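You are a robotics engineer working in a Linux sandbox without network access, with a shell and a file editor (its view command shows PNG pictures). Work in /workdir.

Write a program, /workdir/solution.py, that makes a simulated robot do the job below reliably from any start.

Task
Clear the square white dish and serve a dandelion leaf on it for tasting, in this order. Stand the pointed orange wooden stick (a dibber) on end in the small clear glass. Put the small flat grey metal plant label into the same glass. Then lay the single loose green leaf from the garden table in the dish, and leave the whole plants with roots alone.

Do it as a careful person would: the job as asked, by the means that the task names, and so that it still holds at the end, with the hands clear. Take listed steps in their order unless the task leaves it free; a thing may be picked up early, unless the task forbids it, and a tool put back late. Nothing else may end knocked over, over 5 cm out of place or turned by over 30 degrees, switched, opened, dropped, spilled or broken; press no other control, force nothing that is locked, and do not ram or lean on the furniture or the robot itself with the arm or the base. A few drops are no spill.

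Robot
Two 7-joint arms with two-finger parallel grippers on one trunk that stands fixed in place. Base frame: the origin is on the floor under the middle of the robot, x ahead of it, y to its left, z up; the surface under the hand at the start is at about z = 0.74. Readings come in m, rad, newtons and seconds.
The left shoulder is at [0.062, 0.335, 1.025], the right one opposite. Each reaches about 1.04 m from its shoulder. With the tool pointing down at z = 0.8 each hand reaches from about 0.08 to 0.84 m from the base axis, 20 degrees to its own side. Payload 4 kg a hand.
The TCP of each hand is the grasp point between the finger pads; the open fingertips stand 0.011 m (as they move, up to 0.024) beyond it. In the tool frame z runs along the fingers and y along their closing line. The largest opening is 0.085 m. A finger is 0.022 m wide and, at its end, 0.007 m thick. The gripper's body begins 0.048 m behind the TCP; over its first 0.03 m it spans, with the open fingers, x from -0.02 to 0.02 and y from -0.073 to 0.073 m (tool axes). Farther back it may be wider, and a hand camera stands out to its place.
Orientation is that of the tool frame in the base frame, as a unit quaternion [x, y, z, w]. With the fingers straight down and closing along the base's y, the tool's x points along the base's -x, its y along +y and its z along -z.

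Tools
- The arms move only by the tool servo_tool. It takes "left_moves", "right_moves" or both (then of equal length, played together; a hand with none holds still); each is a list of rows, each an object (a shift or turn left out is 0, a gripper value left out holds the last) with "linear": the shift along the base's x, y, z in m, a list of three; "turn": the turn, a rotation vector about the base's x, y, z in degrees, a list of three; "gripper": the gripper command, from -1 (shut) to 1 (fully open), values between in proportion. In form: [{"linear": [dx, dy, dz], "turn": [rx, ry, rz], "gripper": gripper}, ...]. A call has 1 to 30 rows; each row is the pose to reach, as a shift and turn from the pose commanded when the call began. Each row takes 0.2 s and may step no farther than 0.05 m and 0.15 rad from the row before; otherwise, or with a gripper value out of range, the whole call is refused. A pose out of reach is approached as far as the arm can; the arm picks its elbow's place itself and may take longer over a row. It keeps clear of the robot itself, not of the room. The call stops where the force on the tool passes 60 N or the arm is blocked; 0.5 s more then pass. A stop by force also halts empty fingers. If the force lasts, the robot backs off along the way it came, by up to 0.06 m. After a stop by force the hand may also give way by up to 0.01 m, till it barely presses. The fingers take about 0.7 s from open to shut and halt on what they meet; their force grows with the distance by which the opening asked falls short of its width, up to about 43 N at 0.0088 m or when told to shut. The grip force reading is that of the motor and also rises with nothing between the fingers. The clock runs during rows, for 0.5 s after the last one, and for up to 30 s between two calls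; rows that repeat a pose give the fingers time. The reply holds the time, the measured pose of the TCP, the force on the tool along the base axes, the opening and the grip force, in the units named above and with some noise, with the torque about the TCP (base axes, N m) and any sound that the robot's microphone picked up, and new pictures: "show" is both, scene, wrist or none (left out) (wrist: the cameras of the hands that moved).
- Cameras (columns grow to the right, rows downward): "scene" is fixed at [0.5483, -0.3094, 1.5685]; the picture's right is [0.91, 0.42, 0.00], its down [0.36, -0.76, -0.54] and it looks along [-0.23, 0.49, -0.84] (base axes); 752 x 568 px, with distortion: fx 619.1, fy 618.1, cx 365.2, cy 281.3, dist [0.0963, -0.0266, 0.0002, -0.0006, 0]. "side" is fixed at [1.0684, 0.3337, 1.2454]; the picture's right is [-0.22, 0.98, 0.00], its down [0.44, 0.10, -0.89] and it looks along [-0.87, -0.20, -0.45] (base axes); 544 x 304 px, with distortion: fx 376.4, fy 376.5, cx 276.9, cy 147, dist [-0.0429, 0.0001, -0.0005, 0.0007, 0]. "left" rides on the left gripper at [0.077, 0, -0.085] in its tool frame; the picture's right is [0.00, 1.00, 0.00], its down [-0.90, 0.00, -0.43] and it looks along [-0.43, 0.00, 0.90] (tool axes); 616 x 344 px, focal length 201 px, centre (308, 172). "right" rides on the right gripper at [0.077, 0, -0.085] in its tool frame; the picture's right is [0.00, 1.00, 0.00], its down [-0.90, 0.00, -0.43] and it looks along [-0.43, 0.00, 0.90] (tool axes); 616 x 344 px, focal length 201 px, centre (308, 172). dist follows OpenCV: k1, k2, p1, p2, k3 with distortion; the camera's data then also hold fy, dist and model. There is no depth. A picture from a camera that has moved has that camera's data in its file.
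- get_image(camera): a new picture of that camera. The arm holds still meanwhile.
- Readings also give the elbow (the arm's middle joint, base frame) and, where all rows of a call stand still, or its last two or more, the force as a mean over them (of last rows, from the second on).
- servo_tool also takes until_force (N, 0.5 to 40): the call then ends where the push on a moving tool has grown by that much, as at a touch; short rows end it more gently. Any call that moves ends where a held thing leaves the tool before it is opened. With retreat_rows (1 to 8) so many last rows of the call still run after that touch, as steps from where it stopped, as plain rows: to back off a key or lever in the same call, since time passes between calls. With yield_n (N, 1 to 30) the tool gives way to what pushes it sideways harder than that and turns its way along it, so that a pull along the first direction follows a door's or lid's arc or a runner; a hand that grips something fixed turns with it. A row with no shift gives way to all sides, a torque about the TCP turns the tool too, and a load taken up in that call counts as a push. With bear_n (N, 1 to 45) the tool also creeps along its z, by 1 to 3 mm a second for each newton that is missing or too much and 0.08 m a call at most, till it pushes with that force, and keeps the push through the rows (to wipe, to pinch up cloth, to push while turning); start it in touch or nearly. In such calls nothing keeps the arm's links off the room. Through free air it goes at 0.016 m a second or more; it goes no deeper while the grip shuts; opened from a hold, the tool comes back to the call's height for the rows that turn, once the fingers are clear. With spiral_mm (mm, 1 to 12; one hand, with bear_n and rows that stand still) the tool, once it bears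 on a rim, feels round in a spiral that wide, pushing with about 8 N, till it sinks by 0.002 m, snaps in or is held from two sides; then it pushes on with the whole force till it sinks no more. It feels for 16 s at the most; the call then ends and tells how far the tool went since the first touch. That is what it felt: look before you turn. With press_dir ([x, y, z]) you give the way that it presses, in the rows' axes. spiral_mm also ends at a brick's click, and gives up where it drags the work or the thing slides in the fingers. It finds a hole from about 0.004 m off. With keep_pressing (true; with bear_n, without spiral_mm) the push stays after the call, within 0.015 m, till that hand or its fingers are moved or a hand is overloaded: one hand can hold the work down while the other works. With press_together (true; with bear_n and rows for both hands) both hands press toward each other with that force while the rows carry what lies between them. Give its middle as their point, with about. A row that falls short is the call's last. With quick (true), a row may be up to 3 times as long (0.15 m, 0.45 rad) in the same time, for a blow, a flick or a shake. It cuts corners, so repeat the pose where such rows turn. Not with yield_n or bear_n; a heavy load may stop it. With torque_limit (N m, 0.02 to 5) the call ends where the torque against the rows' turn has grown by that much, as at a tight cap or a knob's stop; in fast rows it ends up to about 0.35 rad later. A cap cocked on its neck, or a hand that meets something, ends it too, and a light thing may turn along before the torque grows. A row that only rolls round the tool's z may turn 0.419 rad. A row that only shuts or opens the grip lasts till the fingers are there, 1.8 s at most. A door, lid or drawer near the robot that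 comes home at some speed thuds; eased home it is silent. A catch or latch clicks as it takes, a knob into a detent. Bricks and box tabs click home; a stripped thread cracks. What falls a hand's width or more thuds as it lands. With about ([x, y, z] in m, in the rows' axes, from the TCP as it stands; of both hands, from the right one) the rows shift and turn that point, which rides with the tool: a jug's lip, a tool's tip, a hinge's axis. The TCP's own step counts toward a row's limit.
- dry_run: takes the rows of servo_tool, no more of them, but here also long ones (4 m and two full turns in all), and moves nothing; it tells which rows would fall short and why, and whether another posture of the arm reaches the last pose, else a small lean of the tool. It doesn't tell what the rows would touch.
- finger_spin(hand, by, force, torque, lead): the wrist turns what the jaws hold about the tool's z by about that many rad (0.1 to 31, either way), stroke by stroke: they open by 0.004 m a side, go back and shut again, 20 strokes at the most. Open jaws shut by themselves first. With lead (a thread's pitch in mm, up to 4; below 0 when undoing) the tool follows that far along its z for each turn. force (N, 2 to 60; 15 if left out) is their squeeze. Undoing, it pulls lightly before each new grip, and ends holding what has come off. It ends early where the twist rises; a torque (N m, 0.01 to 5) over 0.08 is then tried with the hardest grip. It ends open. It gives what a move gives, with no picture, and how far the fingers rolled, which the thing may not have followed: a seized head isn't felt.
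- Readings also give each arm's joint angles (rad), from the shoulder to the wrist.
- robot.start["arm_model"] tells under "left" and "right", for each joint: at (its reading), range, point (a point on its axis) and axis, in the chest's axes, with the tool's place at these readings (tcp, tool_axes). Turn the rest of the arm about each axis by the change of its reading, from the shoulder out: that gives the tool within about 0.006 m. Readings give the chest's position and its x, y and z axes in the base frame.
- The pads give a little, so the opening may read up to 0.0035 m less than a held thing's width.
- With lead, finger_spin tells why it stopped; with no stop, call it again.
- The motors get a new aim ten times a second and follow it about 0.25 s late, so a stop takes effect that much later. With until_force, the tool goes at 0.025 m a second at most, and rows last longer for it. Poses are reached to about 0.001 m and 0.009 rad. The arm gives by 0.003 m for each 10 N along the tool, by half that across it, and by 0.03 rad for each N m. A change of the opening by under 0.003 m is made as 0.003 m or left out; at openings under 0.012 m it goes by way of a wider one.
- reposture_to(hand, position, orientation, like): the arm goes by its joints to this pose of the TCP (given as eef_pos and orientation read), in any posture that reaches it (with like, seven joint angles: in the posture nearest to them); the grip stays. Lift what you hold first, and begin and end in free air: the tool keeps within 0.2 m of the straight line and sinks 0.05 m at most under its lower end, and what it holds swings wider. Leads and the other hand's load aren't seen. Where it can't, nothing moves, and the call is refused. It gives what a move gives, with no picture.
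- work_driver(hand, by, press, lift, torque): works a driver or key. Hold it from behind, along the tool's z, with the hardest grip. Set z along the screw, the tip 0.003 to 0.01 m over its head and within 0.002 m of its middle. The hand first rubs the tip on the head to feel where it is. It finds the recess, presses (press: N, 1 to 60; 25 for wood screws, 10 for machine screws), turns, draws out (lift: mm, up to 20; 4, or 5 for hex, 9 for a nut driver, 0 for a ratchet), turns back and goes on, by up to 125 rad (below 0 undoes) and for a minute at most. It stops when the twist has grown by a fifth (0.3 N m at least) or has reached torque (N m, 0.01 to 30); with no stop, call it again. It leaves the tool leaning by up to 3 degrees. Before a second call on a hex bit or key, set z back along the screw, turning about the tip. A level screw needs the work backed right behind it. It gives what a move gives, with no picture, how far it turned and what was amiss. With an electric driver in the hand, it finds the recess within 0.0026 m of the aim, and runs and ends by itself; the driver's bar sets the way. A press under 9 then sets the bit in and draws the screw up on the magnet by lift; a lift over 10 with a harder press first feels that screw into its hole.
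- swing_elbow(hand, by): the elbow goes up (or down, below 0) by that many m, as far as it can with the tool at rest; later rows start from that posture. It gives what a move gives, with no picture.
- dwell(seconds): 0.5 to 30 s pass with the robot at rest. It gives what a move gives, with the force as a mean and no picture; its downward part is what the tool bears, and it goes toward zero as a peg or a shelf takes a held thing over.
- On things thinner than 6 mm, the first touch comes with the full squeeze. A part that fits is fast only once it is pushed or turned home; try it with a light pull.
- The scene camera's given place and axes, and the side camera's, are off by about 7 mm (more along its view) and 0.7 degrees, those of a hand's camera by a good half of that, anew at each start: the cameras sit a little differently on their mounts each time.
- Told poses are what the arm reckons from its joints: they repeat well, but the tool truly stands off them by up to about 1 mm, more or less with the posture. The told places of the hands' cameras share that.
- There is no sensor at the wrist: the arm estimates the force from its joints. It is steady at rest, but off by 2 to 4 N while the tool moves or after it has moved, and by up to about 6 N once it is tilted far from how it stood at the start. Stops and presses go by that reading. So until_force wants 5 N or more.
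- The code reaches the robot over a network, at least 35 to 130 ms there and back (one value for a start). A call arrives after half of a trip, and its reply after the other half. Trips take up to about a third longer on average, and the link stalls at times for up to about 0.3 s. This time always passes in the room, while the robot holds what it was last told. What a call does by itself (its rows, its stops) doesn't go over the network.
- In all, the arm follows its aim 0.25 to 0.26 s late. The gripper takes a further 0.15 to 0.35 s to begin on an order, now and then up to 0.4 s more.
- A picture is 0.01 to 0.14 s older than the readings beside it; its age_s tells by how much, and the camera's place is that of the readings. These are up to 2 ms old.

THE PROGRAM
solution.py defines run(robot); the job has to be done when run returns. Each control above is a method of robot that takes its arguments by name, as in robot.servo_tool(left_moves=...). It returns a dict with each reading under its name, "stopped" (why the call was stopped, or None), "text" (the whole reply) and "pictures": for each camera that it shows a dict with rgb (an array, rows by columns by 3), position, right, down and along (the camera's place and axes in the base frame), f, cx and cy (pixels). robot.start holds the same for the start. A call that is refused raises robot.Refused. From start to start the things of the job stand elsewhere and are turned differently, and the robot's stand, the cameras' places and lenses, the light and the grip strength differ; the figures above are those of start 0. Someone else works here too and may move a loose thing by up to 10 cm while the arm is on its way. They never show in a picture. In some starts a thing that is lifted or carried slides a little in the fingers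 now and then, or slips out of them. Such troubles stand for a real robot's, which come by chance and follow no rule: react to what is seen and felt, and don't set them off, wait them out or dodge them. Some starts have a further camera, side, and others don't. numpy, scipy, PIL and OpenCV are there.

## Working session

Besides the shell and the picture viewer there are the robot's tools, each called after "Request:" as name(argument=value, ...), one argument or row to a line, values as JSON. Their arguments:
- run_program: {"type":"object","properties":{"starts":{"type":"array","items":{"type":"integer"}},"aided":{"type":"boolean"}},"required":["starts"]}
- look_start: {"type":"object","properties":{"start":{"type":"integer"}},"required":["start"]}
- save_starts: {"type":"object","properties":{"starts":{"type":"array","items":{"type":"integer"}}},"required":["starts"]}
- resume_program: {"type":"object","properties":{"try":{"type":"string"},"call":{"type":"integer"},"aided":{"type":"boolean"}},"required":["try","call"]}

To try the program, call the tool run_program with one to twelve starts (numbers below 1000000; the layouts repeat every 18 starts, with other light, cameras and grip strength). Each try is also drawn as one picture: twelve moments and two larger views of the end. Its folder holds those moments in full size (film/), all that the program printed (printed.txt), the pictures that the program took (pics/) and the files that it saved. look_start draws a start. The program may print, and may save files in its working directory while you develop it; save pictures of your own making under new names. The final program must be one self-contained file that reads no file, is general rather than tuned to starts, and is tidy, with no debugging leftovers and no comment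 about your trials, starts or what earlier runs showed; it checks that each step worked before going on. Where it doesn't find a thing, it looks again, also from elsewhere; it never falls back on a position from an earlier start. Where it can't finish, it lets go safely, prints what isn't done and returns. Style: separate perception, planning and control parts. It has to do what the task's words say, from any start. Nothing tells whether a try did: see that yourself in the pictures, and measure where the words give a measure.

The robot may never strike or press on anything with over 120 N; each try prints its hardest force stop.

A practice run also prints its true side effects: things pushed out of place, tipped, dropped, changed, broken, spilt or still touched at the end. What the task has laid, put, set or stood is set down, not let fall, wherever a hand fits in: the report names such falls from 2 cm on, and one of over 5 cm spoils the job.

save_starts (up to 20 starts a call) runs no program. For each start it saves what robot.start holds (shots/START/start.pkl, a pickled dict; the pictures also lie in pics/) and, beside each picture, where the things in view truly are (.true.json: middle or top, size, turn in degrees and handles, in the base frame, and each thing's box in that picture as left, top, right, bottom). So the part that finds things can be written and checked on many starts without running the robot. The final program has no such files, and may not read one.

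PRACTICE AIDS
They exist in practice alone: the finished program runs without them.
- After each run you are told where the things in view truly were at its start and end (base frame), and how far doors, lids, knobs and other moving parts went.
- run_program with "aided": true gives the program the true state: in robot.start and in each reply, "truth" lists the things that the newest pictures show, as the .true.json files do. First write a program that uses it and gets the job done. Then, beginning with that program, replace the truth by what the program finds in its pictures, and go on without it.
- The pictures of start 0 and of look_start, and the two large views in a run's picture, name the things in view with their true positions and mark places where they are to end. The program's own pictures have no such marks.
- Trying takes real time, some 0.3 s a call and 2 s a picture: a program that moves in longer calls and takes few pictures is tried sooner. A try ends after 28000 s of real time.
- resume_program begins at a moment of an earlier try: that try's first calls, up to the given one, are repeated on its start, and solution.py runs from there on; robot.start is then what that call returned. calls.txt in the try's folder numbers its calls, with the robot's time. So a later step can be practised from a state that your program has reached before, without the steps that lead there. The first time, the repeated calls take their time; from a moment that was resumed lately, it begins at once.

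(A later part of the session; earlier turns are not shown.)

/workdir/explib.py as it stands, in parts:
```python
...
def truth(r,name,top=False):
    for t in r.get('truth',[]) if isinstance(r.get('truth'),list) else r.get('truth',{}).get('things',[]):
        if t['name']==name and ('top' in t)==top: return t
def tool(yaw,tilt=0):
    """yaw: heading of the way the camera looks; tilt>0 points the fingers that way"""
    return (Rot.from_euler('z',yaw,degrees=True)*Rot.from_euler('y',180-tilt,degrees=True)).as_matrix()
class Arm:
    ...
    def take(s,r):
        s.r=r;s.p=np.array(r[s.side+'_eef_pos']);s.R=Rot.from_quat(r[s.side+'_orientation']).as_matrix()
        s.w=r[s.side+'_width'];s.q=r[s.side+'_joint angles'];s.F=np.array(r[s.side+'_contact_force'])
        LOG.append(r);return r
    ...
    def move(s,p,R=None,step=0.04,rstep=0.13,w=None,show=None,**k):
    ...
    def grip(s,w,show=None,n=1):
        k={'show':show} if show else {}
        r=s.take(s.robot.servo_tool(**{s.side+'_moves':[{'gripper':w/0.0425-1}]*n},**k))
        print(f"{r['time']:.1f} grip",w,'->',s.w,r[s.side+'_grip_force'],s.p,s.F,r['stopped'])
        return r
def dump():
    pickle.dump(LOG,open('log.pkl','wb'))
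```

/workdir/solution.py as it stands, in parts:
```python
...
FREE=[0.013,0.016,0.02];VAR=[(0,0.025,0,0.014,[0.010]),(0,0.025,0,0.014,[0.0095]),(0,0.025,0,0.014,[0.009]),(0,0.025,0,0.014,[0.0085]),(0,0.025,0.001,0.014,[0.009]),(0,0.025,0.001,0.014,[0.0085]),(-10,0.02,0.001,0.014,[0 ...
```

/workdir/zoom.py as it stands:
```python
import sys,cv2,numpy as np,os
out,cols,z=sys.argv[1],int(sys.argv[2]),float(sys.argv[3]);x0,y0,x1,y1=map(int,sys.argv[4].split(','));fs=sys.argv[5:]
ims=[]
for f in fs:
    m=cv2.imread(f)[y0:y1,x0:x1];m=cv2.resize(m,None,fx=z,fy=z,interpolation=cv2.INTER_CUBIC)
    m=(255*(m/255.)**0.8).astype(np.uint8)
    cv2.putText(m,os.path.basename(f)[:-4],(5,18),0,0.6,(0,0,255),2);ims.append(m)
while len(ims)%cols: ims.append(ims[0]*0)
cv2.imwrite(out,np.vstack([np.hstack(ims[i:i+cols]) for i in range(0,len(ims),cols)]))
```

```bash
cd /workdir; ls runs; cat > exp7.py <<'E'
def run(robot):
    try: go(robot)
    finally: dump()
def D(yaw,el=0):
    a,e=np.radians([yaw,el]);return np.array([np.cos(a)*np.cos(e),np.sin(a)*np.cos(e),np.sin(e)])
def out(*a): open('out.txt','a').write(' '.join(map(str,a))+'\n')
def st(r,tag):
    t=truth(r,'zinc plant label') or {}
    out(tag,r['time'],r['left_eef_pos'],'w',r['left_width'],'gf',r['left_grip_force'],'F',r['left_contact_force'],'|',t.get('centre'),t.get('yaw'),t.get('tilt'),t.get('foot_top_z'),(r['stopped'] or '')[28:60])
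def print(*a):pass
Z=np.array([0,0,1.])
def G(w): return w/0.0425-1
def go(robot):
    L=Arm(robot,'left')
    for o in FREE:
        ws=[]
        for i in range(5):
            L.grip(o);a=L.w;L.grip(0.009);ws.append((a,L.w))
        out('free',o,ws)
    for TILT,ALONG,PRESS,OPEN,WS in VAR:
        out('----',TILT,ALONG,PRESS,OPEN,WS)
        r=L.move([0.50,0.13,0.81],tool(-202,-10),w=OPEN,show='wrist')
        t=truth(r,'zinc plant label')
        if t is None or t['centre'][2]<0.744 or t['centre'][2]>0.76: return
        u=D(t['yaw']+180);c=np.array(t['centre'])
        R=tool(t['yaw']+180,TILT)
        corner=c+ALONG*u;corner[2]=0.746
        P=corner-R@np.array([-0.011,0,0.024])
        L.move(P+0.012*Z,R,step=0.02)
        L.move(P+0.004*Z,R,step=0.01)
        r=L.move(P-0.004*Z,R,step=0.001,until_force=5);st(r,'touch')
        if PRESS:
            r=L.take(robot.servo_tool(left_moves=[dict(linear=[0,0,-PRESS])]*2));st(r,'press')
        for w in WS:
            r=L.grip(w,n=2);st(r,'grip %g'%w)
        P=L.p.copy()
        r=L.move(L.p+0.012*Z,step=0.004,show='wrist');st(r,'lift')
        if truth(r,'zinc plant label')['centre'][2]>0.75:
            r=L.take(robot.dwell(seconds=5));st(r,'wait')
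            r=L.move(P+0.001*Z,step=0.004);L.grip(OPEN)
            L.move(L.p+0.02*Z,step=0.01)
E
(cat explib.py exp7.py; echo "FREE=[0.013,0.016,0.02];VAR=[(0,0.025,0,0.014,[0.010]),(0,0.025,0,0.014,[0.0095]),(0,0.025,0,0.014,[0.009]),(0,0.025,0,0.014,[0.0085]),(0,0.025,0.001,0.014,[0.009]),(0,0.025,0.001,0.014,[0.0085]),(-10,0.02,0.001,0.014,[0.009]),(-10,0.02,0.001,0.014,[0.008])]") > solution.py
```

```text
002_start0
003_start12
004_start12
005_start12
006_start12
007_start12
```

Request:
resume_program(
  try="004_start12",
  call=15,
  aided=true,
)

```text
start 12: the program ran to its end; ended at 162 s after 90 calls; force stops 0; side effects: none; picture: runs/008_start12/film.png
truly, at the start (base frame, m): wooden dibber middle [0.48, 0.113, 0.76], turned 161.0 degrees; small glass top [0.47, 0.297, 0.749], turned 34.0 degrees; zinc plant label middle [0.514, 0.121, 0.747], turned -22.0 degrees; dandelion leaf middle [0.47, -0.171, 0.741], its own corners [[0.418, -0.118, 0.741], [0.481, -0.215, 0.743], [0.514, -0.204, 0.743], [0.423, -0.114, 0.741]], 100% lying open; dish top [0.527, 0.141, 0.746], turned 71.0 degrees; small glass middle [0.47, 0.297, 0.769], turned 34.0 degrees; twine spool middle [0.506, 0.036, 0.778], turned 90.0 degrees; short twine middle [0.591, -0.023, 0.741]; twine end middle [0.552, 0.032, 0.752]; cigarette stub middle [0.661, 0.046, 0.76], turned 98.0 degrees; cigarette stub middle [0.668, 0.036, 0.753], turned 170.0 degrees; twine coil middle [0.592, 0.064, 0.742]; wooden salad bowl middle [0.715, 0.46, 0.795], turned 90.0 degrees; cigarette stub middle [0.675, 0.048, 0.76], turned 78.0 degrees; cigarette stub middle [0.674, 0.047, 0.753], turned -174.0 degrees; chopping board middle [0.714, -0.21, 0.744], turned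 -48.0 degrees
truly, at the end (base frame, m): wooden dibber middle [0.464, 0.278, 0.813], turned -116.0 degrees; small glass top [0.47, 0.297, 0.749], turned 34.0 degrees; zinc plant label middle [0.513, 0.125, 0.747], turned -21.0 degrees; dandelion leaf middle [0.47, -0.171, 0.741], its own corners [[0.418, -0.118, 0.741], [0.481, -0.215, 0.743], [0.514, -0.204, 0.743], [0.423, -0.114, 0.741]], 100% lying open; dish top [0.528, 0.143, 0.746], turned 71.0 degrees; square dish middle [0.528, 0.143, 0.749], turned 71.0 degrees; twine spool middle [0.506, 0.036, 0.778], turned 90.0 degrees; twine end middle [0.552, 0.032, 0.752]; twine coil middle [0.592, 0.064, 0.742]; small glass middle [0.47, 0.297, 0.769], turned 34.0 degrees; cigarette stub middle [0.661, 0.046, 0.76], turned 98.0 degrees; short twine middle [0.591, -0.023, 0.741]; cigarette stub middle [0.667, 0.058, 0.753], turned 174.0 degrees; cigarette stub middle [0.672, 0.069, 0.753], turned -178.0 degrees; ashtray middle [0.67, 0.052, 0.753], turned 90.0 degrees; cigarette stub middle [0.675, 0.048, 0.76], turned 78.0 degrees
```

```bash
cd /workdir; cut -c1-200 $(ls -d runs/* | tail -1)/out.txt
```

```text
free 0.013 [(0.0127, 0.0096), (0.0123, 0.0092), (0.0133, 0.0088), (0.0127, 0.0092), (0.0133, 0.0088)]
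free 0.016 [(0.0156, 0.0096), (0.0156, 0.0092), (0.016, 0.0085), (0.0164, 0.0085), (0.0156, 0.0092)]
free 0.02 [(0.02, 0.0085), (0.0204, 0.0085), (0.0196, 0.0092), (0.02, 0.0085), (0.0204, 0.0088)]
---- 0 0.025 0 0.014 [0.01]
touch 80.1 [0.5015, 0.1265, 0.7701] w 0.014 gf 0.0 F [-1.5, 0.5, 1.3] | [0.515, 0.121, 0.747] -22.0 1 [0.745, 0.748] : the force on the tool changed 
grip 0.01 81.6 [0.5015, 0.1265, 0.7701] w 0.01 gf 0.1 F [-1.2, 0.3, 0.7] | [0.515, 0.121, 0.747] -22.0 1 [0.745, 0.748] 
lift 83.2 [0.5014, 0.1262, 0.7822] w 0.01 gf 0.0 F [0.3, 0.9, -0.9] | [0.515, 0.121, 0.747] -22.0 1 [0.745, 0.748] 
---- 0 0.025 0 0.014 [0.0095]
touch 88.0 [0.5023, 0.1264, 0.7703] w 0.014 gf 0.0 F [-0.1, -1.1, 0.1] | [0.515, 0.121, 0.747] -22.0 1 [0.745, 0.748] : the force on the tool changed 
grip 0.0095 89.4 [0.5023, 0.1264, 0.7703] w 0.01 gf 0.0 F [-0.1, -1.1, 0.1] | [0.515, 0.121, 0.747] -22.0 1 [0.745, 0.748] 
lift 91.0 [0.5022, 0.1265, 0.7819] w 0.01 gf 0.0 F [0.5, -0.1, 0.3] | [0.515, 0.121, 0.747] -22.0 1 [0.745, 0.748] 
---- 0 0.025 0 0.014 [0.009]
touch 96.0 [0.5021, 0.1261, 0.7702] w 0.014 gf 0.1 F [-0.5, 0.2, 1.9] | [0.515, 0.121, 0.747] -22.0 1 [0.745, 0.748] : the force on the tool changed 
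grip 0.009 97.3 [0.5022, 0.1261, 0.7704] w 0.01 gf 0.0 F [-0.1, -0.1, 1.4] | [0.514, 0.121, 0.747] -22.0 1 [0.745, 0.748] 
lift 99.0 [0.5018, 0.1258, 0.7823] w 0.0096 gf 0.1 F [0.2, -0.3, -0.3] | [0.514, 0.121, 0.747] -22.0 1 [0.745, 0.748] 
---- 0 0.025 0 0.014 [0.0085]
touch 103.9 [0.5021, 0.1264, 0.7704] w 0.0137 gf 0.0 F [-1.8, 0.1, 1.4] | [0.515, 0.121, 0.747] -22.0 1 [0.745, 0.748] : the force on the tool changed 
grip 0.0085 105.1 [0.5024, 0.126, 0.7715] w 0.0075 gf 0.0 F [-1.5, -0.5, 3.1] | [0.515, 0.122, 0.747] -22.0 2 [0.745, 0.748] 
lift 106.7 [0.5022, 0.1266, 0.7826] w 0.0075 gf 0.1 F [-0.8, 0.2, -1.2] | [0.515, 0.122, 0.747] -22.0 1 [0.745, 0.748] 
---- 0 0.025 0.001 0.014 [0.009]
touch 111.6 [0.5027, 0.1273, 0.7702] w 0.0137 gf 0.0 F [0.5, 0.4, 2.1] | [0.515, 0.122, 0.747] -22.0 1 [0.745, 0.748] : the force on the tool changed 
press 112.6 [0.5029, 0.1272, 0.7701] w 0.0137 gf 0.0 F [0.2, 0.6, 4.1] | [0.515, 0.122, 0.746] -22.0 1 [0.745, 0.748] 
grip 0.009 114.0 [0.5027, 0.1286, 0.7699] w 0.0096 gf 0.6 F [0.2, 1.0, 3.9] | [0.515, 0.124, 0.747] -22.0 1 [0.745, 0.748] 
lift 115.6 [0.5022, 0.1271, 0.7815] w 0.0096 gf 0.2 F [-0.4, 0.2, -1.1] | [0.514, 0.123, 0.747] -22.0 1 [0.745, 0.748] 
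---- 0 0.025 0.001 0.014 [0.0085]
touch 120.9 [0.5014, 0.1282, 0.7701] w 0.0144 gf 0.0 F [0.2, 0.1, 1.3] | [0.514, 0.123, 0.747] -22.0 1 [0.745, 0.748] : the force on the tool changed 
press 121.9 [0.5016, 0.1282, 0.7698] w 0.0144 gf 0.0 F [0.4, -0.2, 2.1] | [0.514, 0.123, 0.746] -22.0 1 [0.745, 0.748] 
grip 0.0085 123.1 [0.5011, 0.1282, 0.77] w 0.0092 gf 0.9 F [0.2, -0.2, 3.0] | [0.514, 0.123, 0.747] -22.0 1 [0.745, 0.748] 
lift 124.7 [0.5014, 0.1291, 0.7811] w 0.0088 gf 0.0 F [0.3, -0.1, -1.1] | [0.514, 0.124, 0.747] -22.0 1 [0.745, 0.748] 
---- -10 0.02 0.001 0.014 [0.009]
touch 129.8 [0.5018, 0.1291, 0.7715] w 0.014 gf 0.0 F [0.8, 0.1, 1.6] | [0.514, 0.124, 0.747] -22.0 1 [0.745, 0.748] : the force on the tool changed 
press 130.8 [0.502, 0.1289, 0.7714] w 0.014 gf 0.3 F [0.4, -0.2, 3.1] | [0.514, 0.124, 0.747] -22.0 1 [0.745, 0.748] 
grip 0.009 132.8 [0.502, 0.1288, 0.7714] w 0.0123 gf 0.0 F [-0.1, -0.1, 2.6] | [0.514, 0.124, 0.747] -22.0 1 [0.745, 0.748] 
lift 134.4 [0.5027, 0.1291, 0.7823] w 0.0096 gf 6.2 F [0.8, -0.4, -1.6] | [0.514, 0.124, 0.757] -22.0 1 [0.756, 0.759] 
wait 140.0 [0.5026, 0.129, 0.7821] w 0.0096 gf 6.5 F [0.7, -0.4, -1.7] | [0.514, 0.124, 0.757] -22.0 1 [0.756, 0.759] 
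---- -10 0.02 0.001 0.014 [0.008]
touch 148.8 [0.5011, 0.1287, 0.7714] w 0.014 gf 0.0 F [-0.6, 1.3, 1.5] | [0.513, 0.124, 0.747] -22.0 1 [0.745, 0.748] : the force on the tool changed 
press 149.8 [0.5013, 0.1285, 0.7713] w 0.014 gf 0.0 F [0.4, 1.2, 2.8] | [0.513, 0.124, 0.746] -22.0 1 [0.745, 0.748] 
grip 0.008 151.2 [0.5006, 0.1286, 0.7713] w 0.0096 gf 14.8 F [-0.2, -0.1, 3.8] | [0.512, 0.124, 0.746] -21.0 1 [0.745, 0.748] 
lift 152.8 [0.5005, 0.129, 0.7823] w 0.0096 gf 15.3 F [-0.6, -0.1, -1.0] | [0.513, 0.124, 0.758] -21.0 1 [0.756, 0.759] 
wait 158.4 [0.5006, 0.129, 0.7822] w 0.0096 gf 15.4 F [-0.6, -0.2, -1.1] | [0.513, 0.124, 0.758] -21.0 1 [0.756, 0.759] 
```

```bash
cd /workdir; (cat explib.py exp7.py; echo "FREE=[];VAR=[(-10,0.02,0,0.014,[0.008]),(-15,0.02,0.001,0.014,[0.008]),(-20,0.02,0.001,0.014,[0.008]),(-30,0.02,0.001,0.014,[0.008]),(-20,0.02,0,0.014,[0.008]),(-20,0.02,0.001,0.018,[0.008]),(-20,0.02,0.002,0.016,[0.008]),(-5,0.02,0.001,0.016,[0.008]),(-20,0.02,0.001,0.016,[0.007]),(-10,0.02,0.001,0.016,[0.007]),(-20,0.02,0.001,0.016,[0.006]),(-20,0.02,0.001,0.016,[0.005]),(-20,0.02,0.001,0.016,[0.003])]") > solution.py
```

```text
(no output)
```

Request:
resume_program(
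  try="004_start12",
  call=15,
  aided=true,
)

```text
start 12: the program ran to its end; ended at 96 s after 36 calls; force stops 0; side effects: none; picture: runs/009_start12/film.png
truly, at the start (base frame, m): wooden dibber middle [0.48, 0.113, 0.76], turned 161.0 degrees; small glass top [0.47, 0.297, 0.749], turned 34.0 degrees; zinc plant label middle [0.514, 0.121, 0.747], turned -22.0 degrees; dandelion leaf middle [0.47, -0.171, 0.741], its own corners [[0.418, -0.118, 0.741], [0.481, -0.215, 0.743], [0.514, -0.204, 0.743], [0.423, -0.114, 0.741]], 100% lying open; dish top [0.527, 0.141, 0.746], turned 71.0 degrees; small glass middle [0.47, 0.297, 0.769], turned 34.0 degrees; twine spool middle [0.506, 0.036, 0.778], turned 90.0 degrees; short twine middle [0.591, -0.023, 0.741]; twine end middle [0.552, 0.032, 0.752]; cigarette stub middle [0.661, 0.046, 0.76], turned 98.0 degrees; cigarette stub middle [0.668, 0.036, 0.753], turned 170.0 degrees; twine coil middle [0.592, 0.064, 0.742]; wooden salad bowl middle [0.715, 0.46, 0.795], turned 90.0 degrees; cigarette stub middle [0.675, 0.048, 0.76], turned 78.0 degrees; cigarette stub middle [0.674, 0.047, 0.753], turned -174.0 degrees; chopping board middle [0.714, -0.21, 0.744], turned -48.0 degrees
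truly, at the end (base frame, m): wooden dibber middle [0.464, 0.278, 0.813], turned -116.0 degrees; small glass top [0.47, 0.297, 0.749], turned 34.0 degrees; zinc plant label middle [0.512, 0.112, 0.741], turned -54.0 degrees; dandelion leaf middle [0.47, -0.171, 0.741], its own corners [[0.418, -0.118, 0.741], [0.481, -0.215, 0.743], [0.514, -0.204, 0.743], [0.423, -0.114, 0.741]], 100% lying open; dish top [0.526, 0.14, 0.746], turned 72.0 degrees; square dish middle [0.526, 0.14, 0.749], turned 72.0 degrees; twine spool middle [0.506, 0.036, 0.778], turned 90.0 degrees; twine end middle [0.552, 0.032, 0.752]; twine coil middle [0.592, 0.064, 0.742]; small glass middle [0.47, 0.297, 0.769], turned 34.0 degrees; cigarette stub middle [0.661, 0.046, 0.76], turned 98.0 degrees; cigarette stub middle [0.667, 0.058, 0.753], turned 174.0 degrees; short twine middle [0.591, -0.023, 0.741]; cigarette stub middle [0.672, 0.069, 0.753], turned -178.0 degrees; ashtray middle [0.67, 0.052, 0.753], turned 90.0 degrees; cigarette stub middle [0.675, 0.048, 0.76], turned 78.0 degrees
```

```bash
cd /workdir; grep -v '^touch\|^wait' $(ls -d runs/* | tail -1)/out.txt | cut -c1-150
```

```text
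---- -10 0.02 0 0.014 [0.008]
grip 0.008 45.8 [0.5009, 0.1253, 0.7728] w 0.0085 gf 0.3 F [0.2, -0.1, 0.7] | [0.516, 0.124, 0.747] -23.0 1 [0.745, 0.748] : the held thing left the t
lift 47.4 [0.5016, 0.1247, 0.7845] w 0.0085 gf 0.1 F [-0.9, -0.3, -1.5] | [0.516, 0.124, 0.747] -23.0 1 [0.746, 0.748] 
---- -15 0.02 0.001 0.014 [0.008]
press 53.9 [0.5015, 0.1304, 0.7719] w 0.0137 gf 0.1 F [-0.9, -0.6, 2.2] | [0.516, 0.125, 0.746] -23.0 1 [0.745, 0.748] 
grip 0.008 55.5 [0.5017, 0.1312, 0.7719] w 0.0096 gf 17.7 F [-0.8, 0.3, 2.3] | [0.516, 0.125, 0.747] -23.0 1 [0.745, 0.748] 
lift 57.1 [0.5017, 0.1306, 0.7826] w 0.0096 gf 17.7 F [-1.3, -0.1, -1.7] | [0.516, 0.124, 0.757] -23.0 1 [0.756, 0.759] 
---- -20 0.02 0.001 0.014 [0.008]
press 72.3 [0.4989, 0.1277, 0.7722] w 0.014 gf 0.4 F [0.6, 0.9, 3.4] | [0.511, 0.113, 0.746] -51.0 1 [0.745, 0.748] 
grip 0.008 73.7 [0.4993, 0.1274, 0.7723] w 0.0096 gf 18.4 F [-0.3, 0.0, 3.3] | [0.511, 0.112, 0.747] -52.0 1 [0.745, 0.748] 
lift 75.3 [0.4988, 0.1275, 0.783] w 0.0092 gf 18.4 F [-0.6, -0.3, -0.4] | [0.511, 0.112, 0.758] -51.0 1 [0.756, 0.759] 
---- -30 0.02 0.001 0.014 [0.008]
press 91.6 [0.4974, 0.1308, 0.7722] w 0.014 gf 0.5 F [-0.2, -0.9, 3.0] | [0.511, 0.113, 0.746] -51.0 1 [0.745, 0.748] 
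grip 0.008 93.2 [0.497, 0.1301, 0.7724] w 0.0096 gf 17.5 F [0.8, -0.2, 3.4] | [0.512, 0.112, 0.747] -51.0 1 [0.745, 0.748] 
lift 94.3 [0.4976, 0.1305, 0.7779] w 0.006 gf 0.1 F [-0.6, -0.6, -0.4] | [0.512, 0.112, 0.741] -54.0 0 [0.74, 0.742] : the held thing left the tool; 
---- -20 0.02 0 0.014 [0.008]
```

```bash
cd /workdir; cut -c1-170 runs/009*/out.txt | sed -n '5,16p'; ls runs/009*/pics/*left.png | wc -l; python3 zoom.py v/a.png 4 3 230,100,390,260 $(ls runs/009*/pics/*left.png | tail -8)
```

```text
---- -15 0.02 0.001 0.014 [0.008]
touch 52.9 [0.5015, 0.1299, 0.7718] w 0.0137 gf 0.5 F [0.1, 0.1, 0.5] | [0.516, 0.124, 0.747] -23.0 1 [0.745, 0.748] : the force on the tool changed 
press 53.9 [0.5015, 0.1304, 0.7719] w 0.0137 gf 0.1 F [-0.9, -0.6, 2.2] | [0.516, 0.125, 0.746] -23.0 1 [0.745, 0.748] 
grip 0.008 55.5 [0.5017, 0.1312, 0.7719] w 0.0096 gf 17.7 F [-0.8, 0.3, 2.3] | [0.516, 0.125, 0.747] -23.0 1 [0.745, 0.748] 
lift 57.1 [0.5017, 0.1306, 0.7826] w 0.0096 gf 17.7 F [-1.3, -0.1, -1.7] | [0.516, 0.124, 0.757] -23.0 1 [0.756, 0.759] 
wait 62.7 [0.5017, 0.1305, 0.7824] w 0.0096 gf 17.8 F [-1.3, -0.1, -1.6] | [0.516, 0.124, 0.757] -23.0 1 [0.756, 0.759] 
---- -20 0.02 0.001 0.014 [0.008]
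touch 71.3 [0.499, 0.1279, 0.7723] w 0.014 gf 0.1 F [0.2, -0.3, 1.1] | [0.511, 0.113, 0.747] -51.0 1 [0.745, 0.748] : the force on the tool changed 
press 72.3 [0.4989, 0.1277, 0.7722] w 0.014 gf 0.4 F [0.6, 0.9, 3.4] | [0.511, 0.113, 0.746] -51.0 1 [0.745, 0.748] 
grip 0.008 73.7 [0.4993, 0.1274, 0.7723] w 0.0096 gf 18.4 F [-0.3, 0.0, 3.3] | [0.511, 0.112, 0.747] -52.0 1 [0.745, 0.748] 
lift 75.3 [0.4988, 0.1275, 0.783] w 0.0092 gf 18.4 F [-0.6, -0.3, -0.4] | [0.511, 0.112, 0.758] -51.0 1 [0.756, 0.759] 
wait 80.9 [0.4988, 0.1274, 0.7829] w 0.0092 gf 18.4 F [-0.6, -0.3, -0.4] | [0.511, 0.112, 0.757] -51.0 1 [0.756, 0.759] 
10
```

View /workdir/v/a.png

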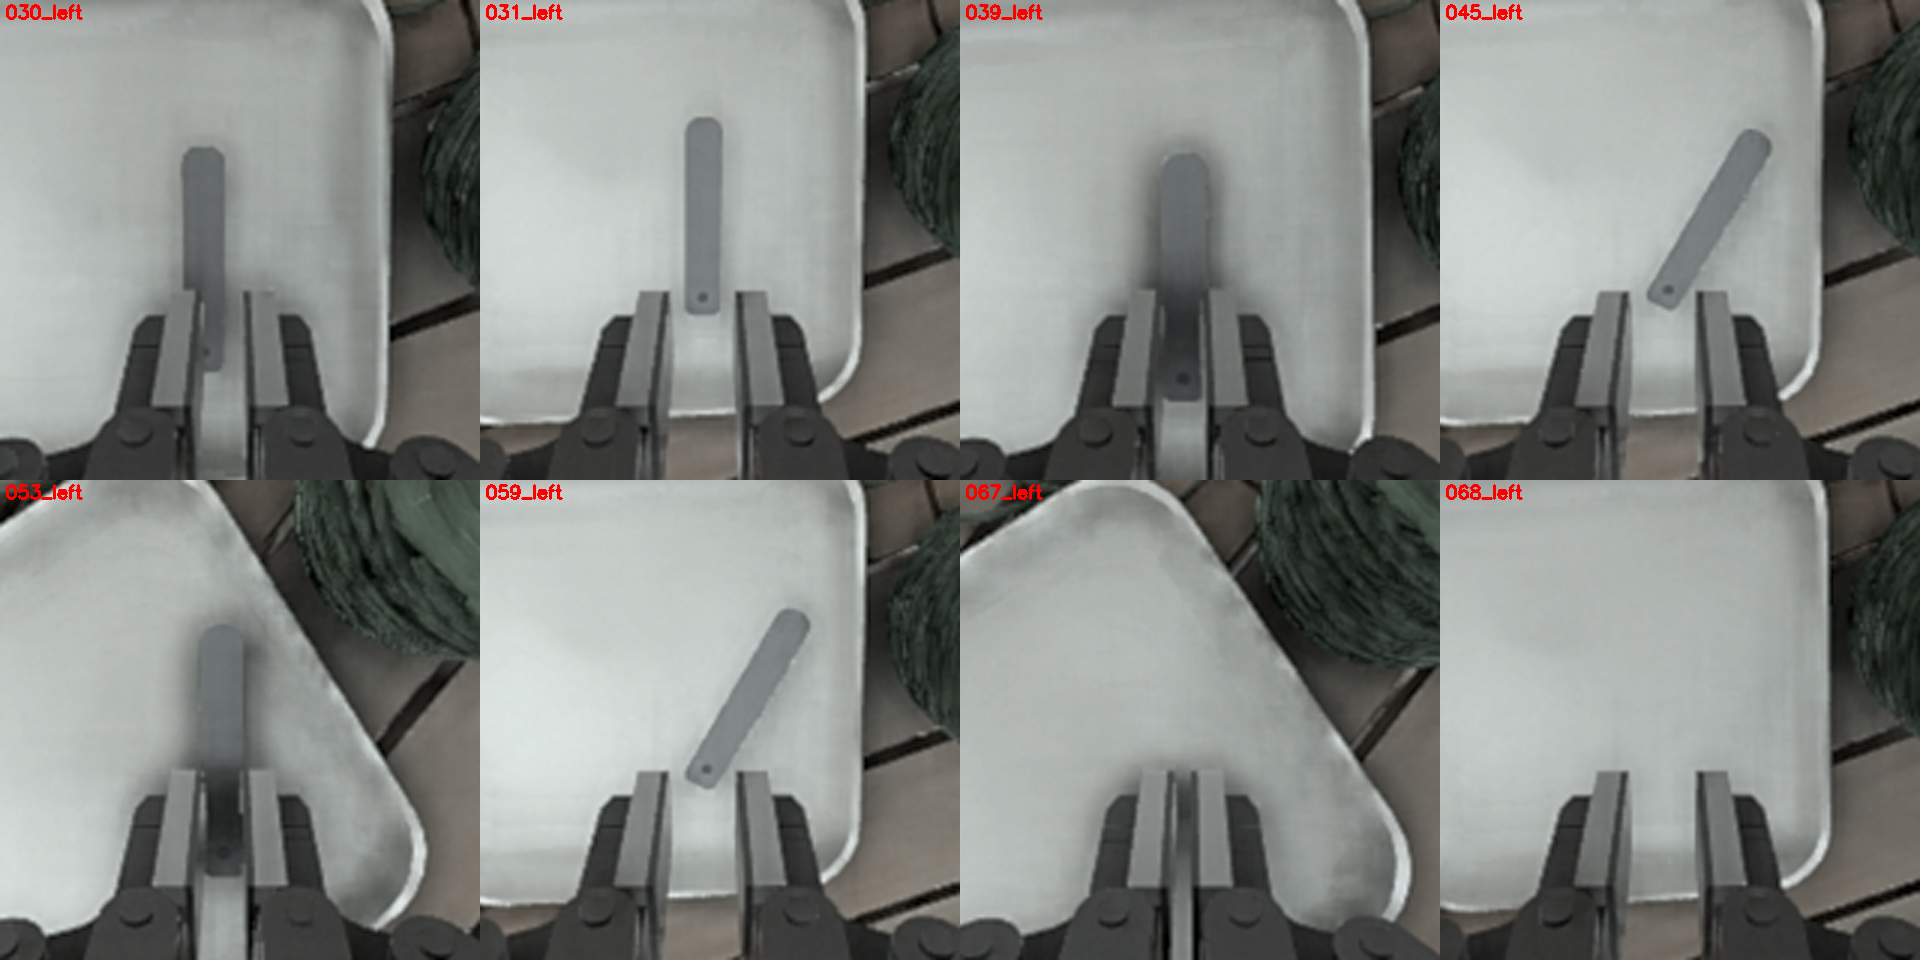

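```bash
cd /workdir; sed -n '1,/^def G/p' exp7.py > expc.py; cat > exp8.py <<'E'
def go(robot):
    L=Arm(robot,'left')
    r=L.move([0.52,0.13,0.83],tool(-202,0),w=0.0,show='wrist')
    t=truth(r,'zinc plant label');u=D(t['yaw']+180);c=np.array(t['centre']);n=D(t['yaw']+90)
    d=np.array(truth(r,'square dish')['centre']);ud=D(161);nd=D(71)
    # floor profile, with a corner of the shut fingers
    R=tool(161,10)
    for a,b in ((0,0.0),(0,0.02),(0.02,0.02),(0.03,0.02),(0.036,0.02),(0.041,0.02),(0.045,0.02),(0.049,0.02),(0.053,0.02),(-0.02,0.02)):
        d=np.array(truth(r,'square dish')['centre'])
        corner=d+a*ud+b*nd;corner[2]=0.746
        R=tool(161,-10);off=np.array([-0.011,0,0.024])
        P=corner-R@off
        L.move(P+(0.004 if a<0.04 else 0.012)*Z,R,step=0.02)
        r=L.move(P-0.004*Z,R,step=0.001,until_force=5)
        k=L.p+L.R@off
        r=L.move(L.p+0.012*Z,show='wrist')
        out('probe',a,b,np.round((k-d)@ud,4),np.round(k[2],4),truth(r,'square dish')['centre'])
    r=L.move([0.54,0.11,0.81],tool(-202,0),show='wrist')
    t=truth(r,'zinc plant label');u=D(t['yaw']+180);c=np.array(t['centre'])
    R=tool(t['yaw']+180,-10);corner=c-0.033*u;corner[2]=0.746
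    R=Rot.from_rotvec(-u*np.radians(0)).as_matrix()@R
    P=corner-R@off
    L.move(P+0.004*Z,R,step=0.02)
    r=L.move(P-0.004*Z,R,step=0.001,until_force=5);st(r,'touch')
    P=L.p+0.0003*Z
    for s in (0.01,0.02,0.026,0.032,0.04,0.048):
        r=L.move(P+s*u,step=0.002,show='wrist');st(r,'push %g'%s);out('    dish',truth(r,'square dish')['centre'])
    r=L.move(L.p+0.04*Z,step=0.01,show='both');st(r,'up')
E
cat explib.py expc.py exp8.py > solution.py
```

```text
(no output)
```

Request:
resume_program(
  try="004_start12",
  call=15,
  aided=true,
)

```text
start 12: the program ran to its end; ended at 103 s after 41 calls; force stops 0; side effects: none; picture: runs/010_start12/film.png
truly, at the start (base frame, m): wooden dibber middle [0.48, 0.113, 0.76], turned 161.0 degrees; small glass top [0.47, 0.297, 0.749], turned 34.0 degrees; zinc plant label middle [0.514, 0.121, 0.747], turned -22.0 degrees; dandelion leaf middle [0.47, -0.171, 0.741], its own corners [[0.418, -0.118, 0.741], [0.481, -0.215, 0.743], [0.514, -0.204, 0.743], [0.423, -0.114, 0.741]], 100% lying open; dish top [0.527, 0.141, 0.746], turned 71.0 degrees; small glass middle [0.47, 0.297, 0.769], turned 34.0 degrees; twine spool middle [0.506, 0.036, 0.778], turned 90.0 degrees; short twine middle [0.591, -0.023, 0.741]; twine end middle [0.552, 0.032, 0.752]; cigarette stub middle [0.661, 0.046, 0.76], turned 98.0 degrees; cigarette stub middle [0.668, 0.036, 0.753], turned 170.0 degrees; twine coil middle [0.592, 0.064, 0.742]; wooden salad bowl middle [0.715, 0.46, 0.795], turned 90.0 degrees; cigarette stub middle [0.675, 0.048, 0.76], turned 78.0 degrees; cigarette stub middle [0.674, 0.047, 0.753], turned -174.0 degrees; chopping board middle [0.714, -0.21, 0.744], turned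 -48.0 degrees
truly, at the end (base frame, m): wooden dibber middle [0.464, 0.278, 0.813], turned -116.0 degrees; small glass top [0.47, 0.297, 0.749], turned 34.0 degrees; zinc plant label middle [0.514, 0.121, 0.747], turned -22.0 degrees; dandelion leaf middle [0.47, -0.171, 0.741], its own corners [[0.418, -0.118, 0.741], [0.481, -0.215, 0.743], [0.514, -0.204, 0.743], [0.423, -0.114, 0.741]], 100% lying open; dish top [0.527, 0.141, 0.746], turned 71.0 degrees; square dish middle [0.527, 0.141, 0.749], turned 71.0 degrees; twine spool middle [0.505, 0.036, 0.778], turned 91.0 degrees; twine end middle [0.552, 0.032, 0.752]; twine coil middle [0.592, 0.064, 0.742]; cigarette stub middle [0.661, 0.046, 0.76], turned 98.0 degrees; cigarette stub middle [0.667, 0.058, 0.753], turned 174.0 degrees; short twine middle [0.591, -0.023, 0.741]; small glass middle [0.47, 0.297, 0.769], turned 34.0 degrees; cigarette stub middle [0.672, 0.069, 0.753], turned -178.0 degrees; ashtray middle [0.67, 0.052, 0.753], turned 90.0 degrees; cigarette stub middle [0.675, 0.048, 0.76], turned 78.0 degrees
```

```bash
cd /workdir; cat $(ls -d runs/* | tail -1)/out.txt | cut -c1-150
```

```text
probe 0 0.0 0.0005 0.746 [0.527, 0.142, 0.749]
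probe 0 0.02 -0.0003 0.7457 [0.527, 0.142, 0.749]
probe 0.02 0.02 0.0197 0.7454 [0.527, 0.142, 0.749]
probe 0.03 0.02 0.0301 0.7453 [0.527, 0.142, 0.749]
probe 0.036 0.02 0.036 0.7451 [0.528, 0.142, 0.749]
probe 0.041 0.02 0.041 0.7451 [0.527, 0.142, 0.749]
probe 0.045 0.02 0.0451 0.7451 [0.527, 0.142, 0.749]
probe 0.049 0.02 0.049 0.7451 [0.527, 0.142, 0.749]
probe 0.053 0.02 0.0532 0.7448 [0.527, 0.142, 0.749]
probe -0.02 0.02 -0.0196 0.7456 [0.527, 0.142, 0.749]
touch 90.7 [0.5516, 0.1066, 0.7741] w 0.0 gf 27.3 F [0.1, -0.1, 3.3] | [0.514, 0.121, 0.747] -22.0 1 [0.745, 0.748] : the force on the tool changed 
push 0.01 92.7 [0.5423, 0.1103, 0.7741] w 0.0 gf 27.3 F [1.4, -0.5, 0.3] | [0.514, 0.121, 0.747] -22.0 1 [0.745, 0.748] 
    dish [0.527, 0.141, 0.749]
push 0.02 94.5 [0.5329, 0.1139, 0.775] w 0.0 gf 27.2 F [0.7, 0.0, -1.0] | [0.514, 0.121, 0.747] -22.0 1 [0.745, 0.748] 
    dish [0.527, 0.141, 0.749]
push 0.026 95.9 [0.527, 0.1163, 0.7736] w 0.0 gf 27.8 F [0.5, -0.1, -0.3] | [0.514, 0.121, 0.747] -22.0 1 [0.745, 0.748] 
    dish [0.527, 0.141, 0.749]
push 0.032 97.3 [0.5224, 0.1187, 0.7744] w 0.0 gf 27.7 F [0.4, -0.3, 0.3] | [0.514, 0.121, 0.747] -22.0 1 [0.745, 0.748] 
    dish [0.527, 0.141, 0.749]
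push 0.04 99.2 [0.5143, 0.1223, 0.7747] w 0.0 gf 27.9 F [1.5, 0.1, 0.4] | [0.514, 0.121, 0.747] -22.0 1 [0.745, 0.748] 
    dish [0.527, 0.141, 0.749]
push 0.048 100.8 [0.5074, 0.124, 0.7747] w 0.0 gf 27.5 F [1.4, 0.3, -0.3] | [0.514, 0.121, 0.747] -22.0 1 [0.745, 0.748] 
    dish [0.527, 0.141, 0.749]
up 102.6 [0.5068, 0.1239, 0.8143] w 0.0 gf 27.2 F [0.4, -0.6, -0.4] | [0.514, 0.121, 0.747] -22.0 1 [0.745, 0.748] 
```

```bash
cd /workdir; cat > exp9.py <<'E'
def go(robot):
    L=Arm(robot,'left')
    L.move([0.50,0.13,0.81],tool(-202,-10),w=0.016,show='wrist')
    r=L.r
    for TILT,ALONG,PRESS,OPEN,W in VAR:
        t=truth(r,'zinc plant label')
        if t is None or t['centre'][2]<0.744 or t['centre'][2]>0.76: out('gone',t);return
        u=D(t['yaw']+180);c=np.array(t['centre'])
        R=tool(t['yaw']+180,TILT)
        corner=c+ALONG*u;corner[2]=0.746
        off=np.array([-0.011,0,0.024])
        P=corner-R@off
        L.move(P+0.008*Z,R,step=0.02,w=OPEN)
        L.move(P+0.003*Z,R,step=0.01)
        r=L.move(P-0.004*Z,R,step=0.001,until_force=5)
        if PRESS:
            r=L.take(robot.servo_tool(left_moves=[dict(linear=[0,0,-PRESS])]*2))
        a=(L.p+L.R@off)[2],L.F[2]
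        r=L.grip(W,n=4);b=(L.w,r['left_grip_force'],round((L.p+L.R@off)[2]-a[0],4),(r['stopped'] or '')[28:45])
        P=L.p.copy()
        r=L.move(L.p+0.012*Z,step=0.003);c=(L.w,r['left_grip_force'],truth(r,'zinc plant label')['centre'][2])
        e=None
        if c[2]>0.75:
            r=L.take(robot.dwell(seconds=8));t=truth(r,'zinc plant label');e=(L.w,r['left_grip_force'],t['foot_top_z'],t['tilt'])
            r=L.move(P+0.003*Z,step=0.004)
        r=L.grip(OPEN,n=3)
        out((TILT,ALONG,PRESS,OPEN,W),'%.4f %.1f'%a,b,c,e,truth(r,'zinc plant label')['centre'],truth(r,'zinc plant label')['yaw'])
E
(cat explib.py expc.py exp9.py; echo "VAR=[(t,0.02,p,0.015,w) for w in (0.009,0.0087,0.0084) for p in (0.001,0.002) for t in (-10,-15,-20)]") > solution.py
```

```text
(no output)
```

Request:
resume_program(
  try="004_start12",
  call=15,
  aided=true,
)

```text
start 12: the program ran to its end; ended at 325 s after 149 calls; force stops 0; side effects: none; picture: runs/011_start12/film.png
truly, at the start (base frame, m): wooden dibber middle [0.48, 0.113, 0.76], turned 161.0 degrees; small glass top [0.47, 0.297, 0.749], turned 34.0 degrees; zinc plant label middle [0.514, 0.121, 0.747], turned -22.0 degrees; dandelion leaf middle [0.47, -0.171, 0.741], its own corners [[0.418, -0.118, 0.741], [0.481, -0.215, 0.743], [0.514, -0.204, 0.743], [0.423, -0.114, 0.741]], 100% lying open; dish top [0.527, 0.141, 0.746], turned 71.0 degrees; small glass middle [0.47, 0.297, 0.769], turned 34.0 degrees; twine spool middle [0.506, 0.036, 0.778], turned 90.0 degrees; short twine middle [0.591, -0.023, 0.741]; twine end middle [0.552, 0.032, 0.752]; cigarette stub middle [0.661, 0.046, 0.76], turned 98.0 degrees; cigarette stub middle [0.668, 0.036, 0.753], turned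 170.0 degrees; twine coil middle [0.592, 0.064, 0.742]; wooden salad bowl middle [0.715, 0.46, 0.795], turned 90.0 degrees; cigarette stub middle [0.675, 0.048, 0.76], turned 78.0 degrees; cigarette stub middle [0.674, 0.047, 0.753], turned -174.0 degrees; chopping board middle [0.714, -0.21, 0.744], turned -48.0 degrees
truly, at the end (base frame, m): wooden dibber middle [0.464, 0.278, 0.813], turned -116.0 degrees; small glass top [0.47, 0.297, 0.749], turned 34.0 degrees; zinc plant label middle [0.514, 0.112, 0.747], turned -35.0 degrees; dandelion leaf middle [0.47, -0.171, 0.741], its own corners [[0.418, -0.118, 0.741], [0.481, -0.215, 0.743], [0.514, -0.204, 0.743], [0.423, -0.114, 0.741]], 100% lying open; dish top [0.529, 0.145, 0.746], turned 72.0 degrees; square dish middle [0.529, 0.145, 0.748], turned 72.0 degrees; twine spool middle [0.506, 0.036, 0.778], turned 90.0 degrees; twine end middle [0.552, 0.033, 0.752]; twine coil middle [0.592, 0.064, 0.742]; short twine middle [0.591, -0.023, 0.741]; cigarette stub middle [0.661, 0.046, 0.76], turned 98.0 degrees; small glass middle [0.47, 0.297, 0.769], turned 34.0 degrees; cigarette stub middle [0.667, 0.058, 0.753], turned 174.0 degrees; cigarette stub middle [0.672, 0.069, 0.753], turned -178.0 degrees; ashtray middle [0.67, 0.052, 0.753], turned 90.0 degrees; cigarette stub middle [0.668, 0.036, 0.753], turned 170.0 degrees
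```

```bash
cd /workdir; cat $(ls -d runs/* | tail -1)/out.txt | sed 's/np.float64//' | cut -c1-190
```

```text
(-10, 0.02, 0.001, 0.015, 0.009) 0.7456 1.4 (0.0127, 0.0, (0.0002), ': the held thing ') (0.0092, 0.0, 0.747) None [0.514, 0.122, 0.747] -22.0
(-15, 0.02, 0.001, 0.015, 0.009) 0.7457 3.1 (0.01, 2.3, (0.0), '') (0.0088, 0.1, 0.747) None [0.513, 0.123, 0.747] -21.0
(-20, 0.02, 0.001, 0.015, 0.009) 0.7457 3.2 (0.0096, 7.4, (-0.0), '') (0.0096, 0.0, 0.747) None [0.513, 0.123, 0.747] -21.0
(-10, 0.02, 0.002, 0.015, 0.009) 0.7459 4.3 (0.0096, 6.4, (-0.0), '') (0.0081, 0.1, 0.747) None [0.513, 0.123, 0.747] -20.0
(-15, 0.02, 0.002, 0.015, 0.009) 0.7456 4.5 (0.0096, 6.9, (0.0001), '') (0.0096, 0.1, 0.747) None [0.513, 0.123, 0.747] -19.0
(-20, 0.02, 0.002, 0.015, 0.009) 0.7455 4.1 (0.0096, 1.9, (0.0003), '') (0.0088, 0.0, 0.747) None [0.513, 0.123, 0.747] -18.0
(-10, 0.02, 0.001, 0.015, 0.0087) 0.7455 2.6 (0.0096, 3.4, (0.0002), '') (0.0096, 3.4, 0.758) (0.0096, 3.7, [0.756, 0.758], 1) [0.513, 0.124, 0.747] -16.0
(-15, 0.02, 0.001, 0.015, 0.0087) 0.7455 1.2 (0.0096, 18.1, (-0.0), '') (0.0096, 17.6, 0.757) (0.0096, 17.8, [0.756, 0.758], 1) [0.513, 0.124, 0.747] -15.0
(-20, 0.02, 0.001, 0.015, 0.0087) 0.7456 0.8 (0.0096, 17.0, (0.0002), '') (0.0096, 16.9, 0.758) (0.0096, 17.3, [0.756, 0.759], 1) [0.514, 0.124, 0.747] -14.0
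(-10, 0.02, 0.002, 0.015, 0.0087) 0.7457 4.1 (0.0096, 33.5, (-0.0001), '') (0.0085, 0.0, 0.747) None [0.514, 0.123, 0.747] -17.0
(-15, 0.02, 0.002, 0.015, 0.0087) 0.7458 5.0 (0.0096, 17.0, (-0.0), '') (0.0096, 16.8, 0.757) (0.0096, 17.2, [0.755, 0.758], 1) [0.514, 0.122, 0.747] -17.0
(-20, 0.02, 0.002, 0.015, 0.0087) 0.7457 3.4 (0.0096, 12.9, (0.0002), '') (0.0096, 12.9, 0.756) (0.0096, 12.3, [0.755, 0.758], 1) [0.514, 0.121, 0.747] -16.0
(-10, 0.02, 0.001, 0.015, 0.0084) 0.7459 3.8 (0.0096, 4.5, (0.0001), '') (0.0096, 4.8, 0.757) (0.0096, 5.0, [0.756, 0.758], 1) [0.514, 0.12, 0.747] -17.0
(-15, 0.02, 0.001, 0.015, 0.0084) 0.7459 2.1 (0.0096, 14.2, (0.0), '') (0.0096, 14.4, 0.757) (0.0096, 14.5, [0.756, 0.758], 1) [0.514, 0.12, 0.747] -16.0
(-20, 0.02, 0.001, 0.015, 0.0084) 0.7456 3.2 (0.0096, 20.0, (-0.0), '') (0.0096, 19.4, 0.758) (0.0096, 19.8, [0.756, 0.759], 1) [0.514, 0.12, 0.747] -16.0
(-10, 0.02, 0.002, 0.015, 0.0084) 0.7458 4.0 (0.0096, 17.8, (-0.0001), '') (0.0096, 17.6, 0.757) (0.0096, 18.2, [0.755, 0.758], 1) [0.514, 0.12, 0.747] -15.0
(-15, 0.02, 0.002, 0.015, 0.0084) 0.7457 3.7 (0.0096, 18.7, (0.0002), '') (0.0096, 18.3, 0.757) (0.0092, 0.0, [0.745, 0.748], 1) [0.514, 0.112, 0.747] -35.0
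(-20, 0.02, 0.002, 0.015, 0.0084) 0.7460 4.4 (0.0096, 13.3, (-0.0002), '') (0.0096, 13.6, 0.757) (0.0096, 13.2, [0.755, 0.757], 1) [0.514, 0.112, 0.747] -35.0
```

```bash
cd /workdir; cat > exp10.py <<'E'
def go(robot):
    L=Arm(robot,'left')
    r=L.move([0.50,0.13,0.81],tool(-202,-10),w=0.016,show='wrist')
    off=np.array([-0.011,0,0.024])
    for i in range(4):
        t=truth(r,'zinc plant label')
        u=D(t['yaw']+180);c=np.array(t['centre'])
        R=tool(t['yaw']+180,-15)
        corner=c+0.02*u;corner[2]=0.746
        P=corner-R@off
        L.move(P+0.008*Z,R,step=0.02,w=0.015)
        L.move(P+0.003*Z,R,step=0.01)
        r=L.move(P-0.004*Z,R,step=0.001,until_force=5)
        r=L.take(robot.servo_tool(left_moves=[dict(linear=[0,0,-0.001])]*2))
        r=L.grip(0.0084,n=4);st(r,'pinch')
        if 8<r['left_grip_force']<26:break
        L.grip(0.015)
    d=np.array(truth(r,'square dish')['centre']);ud=D(161);nd=D(71)
    c=np.array(truth(r,'zinc plant label')['centre'])
    sh=(0.0455-(c-d)@ud)*ud+0.02*nd
    rows=[dict(linear=(Z*z).tolist()) for z in (0.003,0.008,0.014)]+[dict(linear=(Z*0.015+sh*k/3).tolist()) for k in (1,2,3)]
    r=L.take(robot.servo_tool(left_moves=rows,show='wrist'));st(r,'over')
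    r=L.grip(0.02,show='both');st(r,'open')
    r=L.move(L.p+0.03*Z,show='both');st(r,'up')
    t=truth(r,'zinc plant label');out(t)
    u=D(t['yaw']+180,t['tilt']);c=np.array(t['centre'])
    R=tool(t['yaw']+180,-30)
    k=c+0.023*u-0.007*Z
    out('corner a',(k-d)@ud,k[2])
    P=k-R@off
    L.move(P-0.02*R[:,2],R,step=0.02)
    r=L.move(P,R,step=0.004,until_force=5,show='wrist');st(r,'at')
    r=L.grip(W2,n=3,show='wrist');st(r,'grip')
    r=L.move(L.p+0.02*Z,step=0.01,show='wrist');st(r,'lift')
    r=L.move(L.p+0.03*Z+0.03*nd,tool(-180,24),step=0.02,rstep=0.08,show='wrist');st(r,'tilt')
    for i in range(4):
        r=L.take(robot.dwell(seconds=15));st(r,'wait')
    r=L.move(L.p,show='both');st(r,'end')
E
(cat explib.py expc.py exp10.py; echo "W2=0.0075") > solution.py
```

```text
(no output)
```

Request:
resume_program(
  try="004_start12",
  call=15,
  aided=true,
)

```text
start 12: the program ran to its end; ended at 125 s after 19 calls; force stops 0; side effects: plant label is still touched; picture: runs/012_start12/film.png
truly, at the start (base frame, m): wooden dibber middle [0.48, 0.113, 0.76], turned 161.0 degrees; small glass top [0.47, 0.297, 0.749], turned 34.0 degrees; zinc plant label middle [0.514, 0.121, 0.747], turned -22.0 degrees; dandelion leaf middle [0.47, -0.171, 0.741], its own corners [[0.418, -0.118, 0.741], [0.481, -0.215, 0.743], [0.514, -0.204, 0.743], [0.423, -0.114, 0.741]], 100% lying open; dish top [0.527, 0.141, 0.746], turned 71.0 degrees; small glass middle [0.47, 0.297, 0.769], turned 34.0 degrees; twine spool middle [0.506, 0.036, 0.778], turned 90.0 degrees; short twine middle [0.591, -0.023, 0.741]; twine end middle [0.552, 0.032, 0.752]; cigarette stub middle [0.661, 0.046, 0.76], turned 98.0 degrees; cigarette stub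 middle [0.668, 0.036, 0.753], turned 170.0 degrees; twine coil middle [0.592, 0.064, 0.742]; wooden salad bowl middle [0.715, 0.46, 0.795], turned 90.0 degrees; cigarette stub middle [0.675, 0.048, 0.76], turned 78.0 degrees; cigarette stub middle [0.674, 0.047, 0.753], turned -174.0 degrees; chopping board middle [0.714, -0.21, 0.744], turned -48.0 degrees
truly, at the end (base frame, m): wooden dibber middle [0.464, 0.278, 0.813], turned -116.0 degrees; small glass top [0.47, 0.297, 0.749], turned 34.0 degrees; zinc plant label middle [0.464, 0.191, 0.792], turned 0.0 degrees; dandelion leaf middle [0.47, -0.171, 0.741], its own corners [[0.418, -0.118, 0.741], [0.481, -0.215, 0.743], [0.514, -0.204, 0.743], [0.423, -0.114, 0.741]], 100% lying open; dish top [0.528, 0.142, 0.746], turned 72.0 degrees; square dish middle [0.528, 0.142, 0.749], turned 72.0 degrees; small glass middle [0.47, 0.297, 0.769], turned 34.0 degrees; twine spool middle [0.506, 0.036, 0.778], turned 90.0 degrees; twine end middle [0.552, 0.032, 0.752]; twine coil middle [0.592, 0.064, 0.742]; cigarette stub middle [0.672, 0.069, 0.753], turned -178.0 degrees; cigarette stub middle [0.661, 0.046, 0.76], turned 98.0 degrees; cigarette stub middle [0.667, 0.058, 0.753], turned 174.0 degrees; ashtray middle [0.67, 0.052, 0.753], turned 90.0 degrees; cigarette stub middle [0.675, 0.048, 0.76], turned 78.0 degrees; short twine middle [0.591, -0.023, 0.741]
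```

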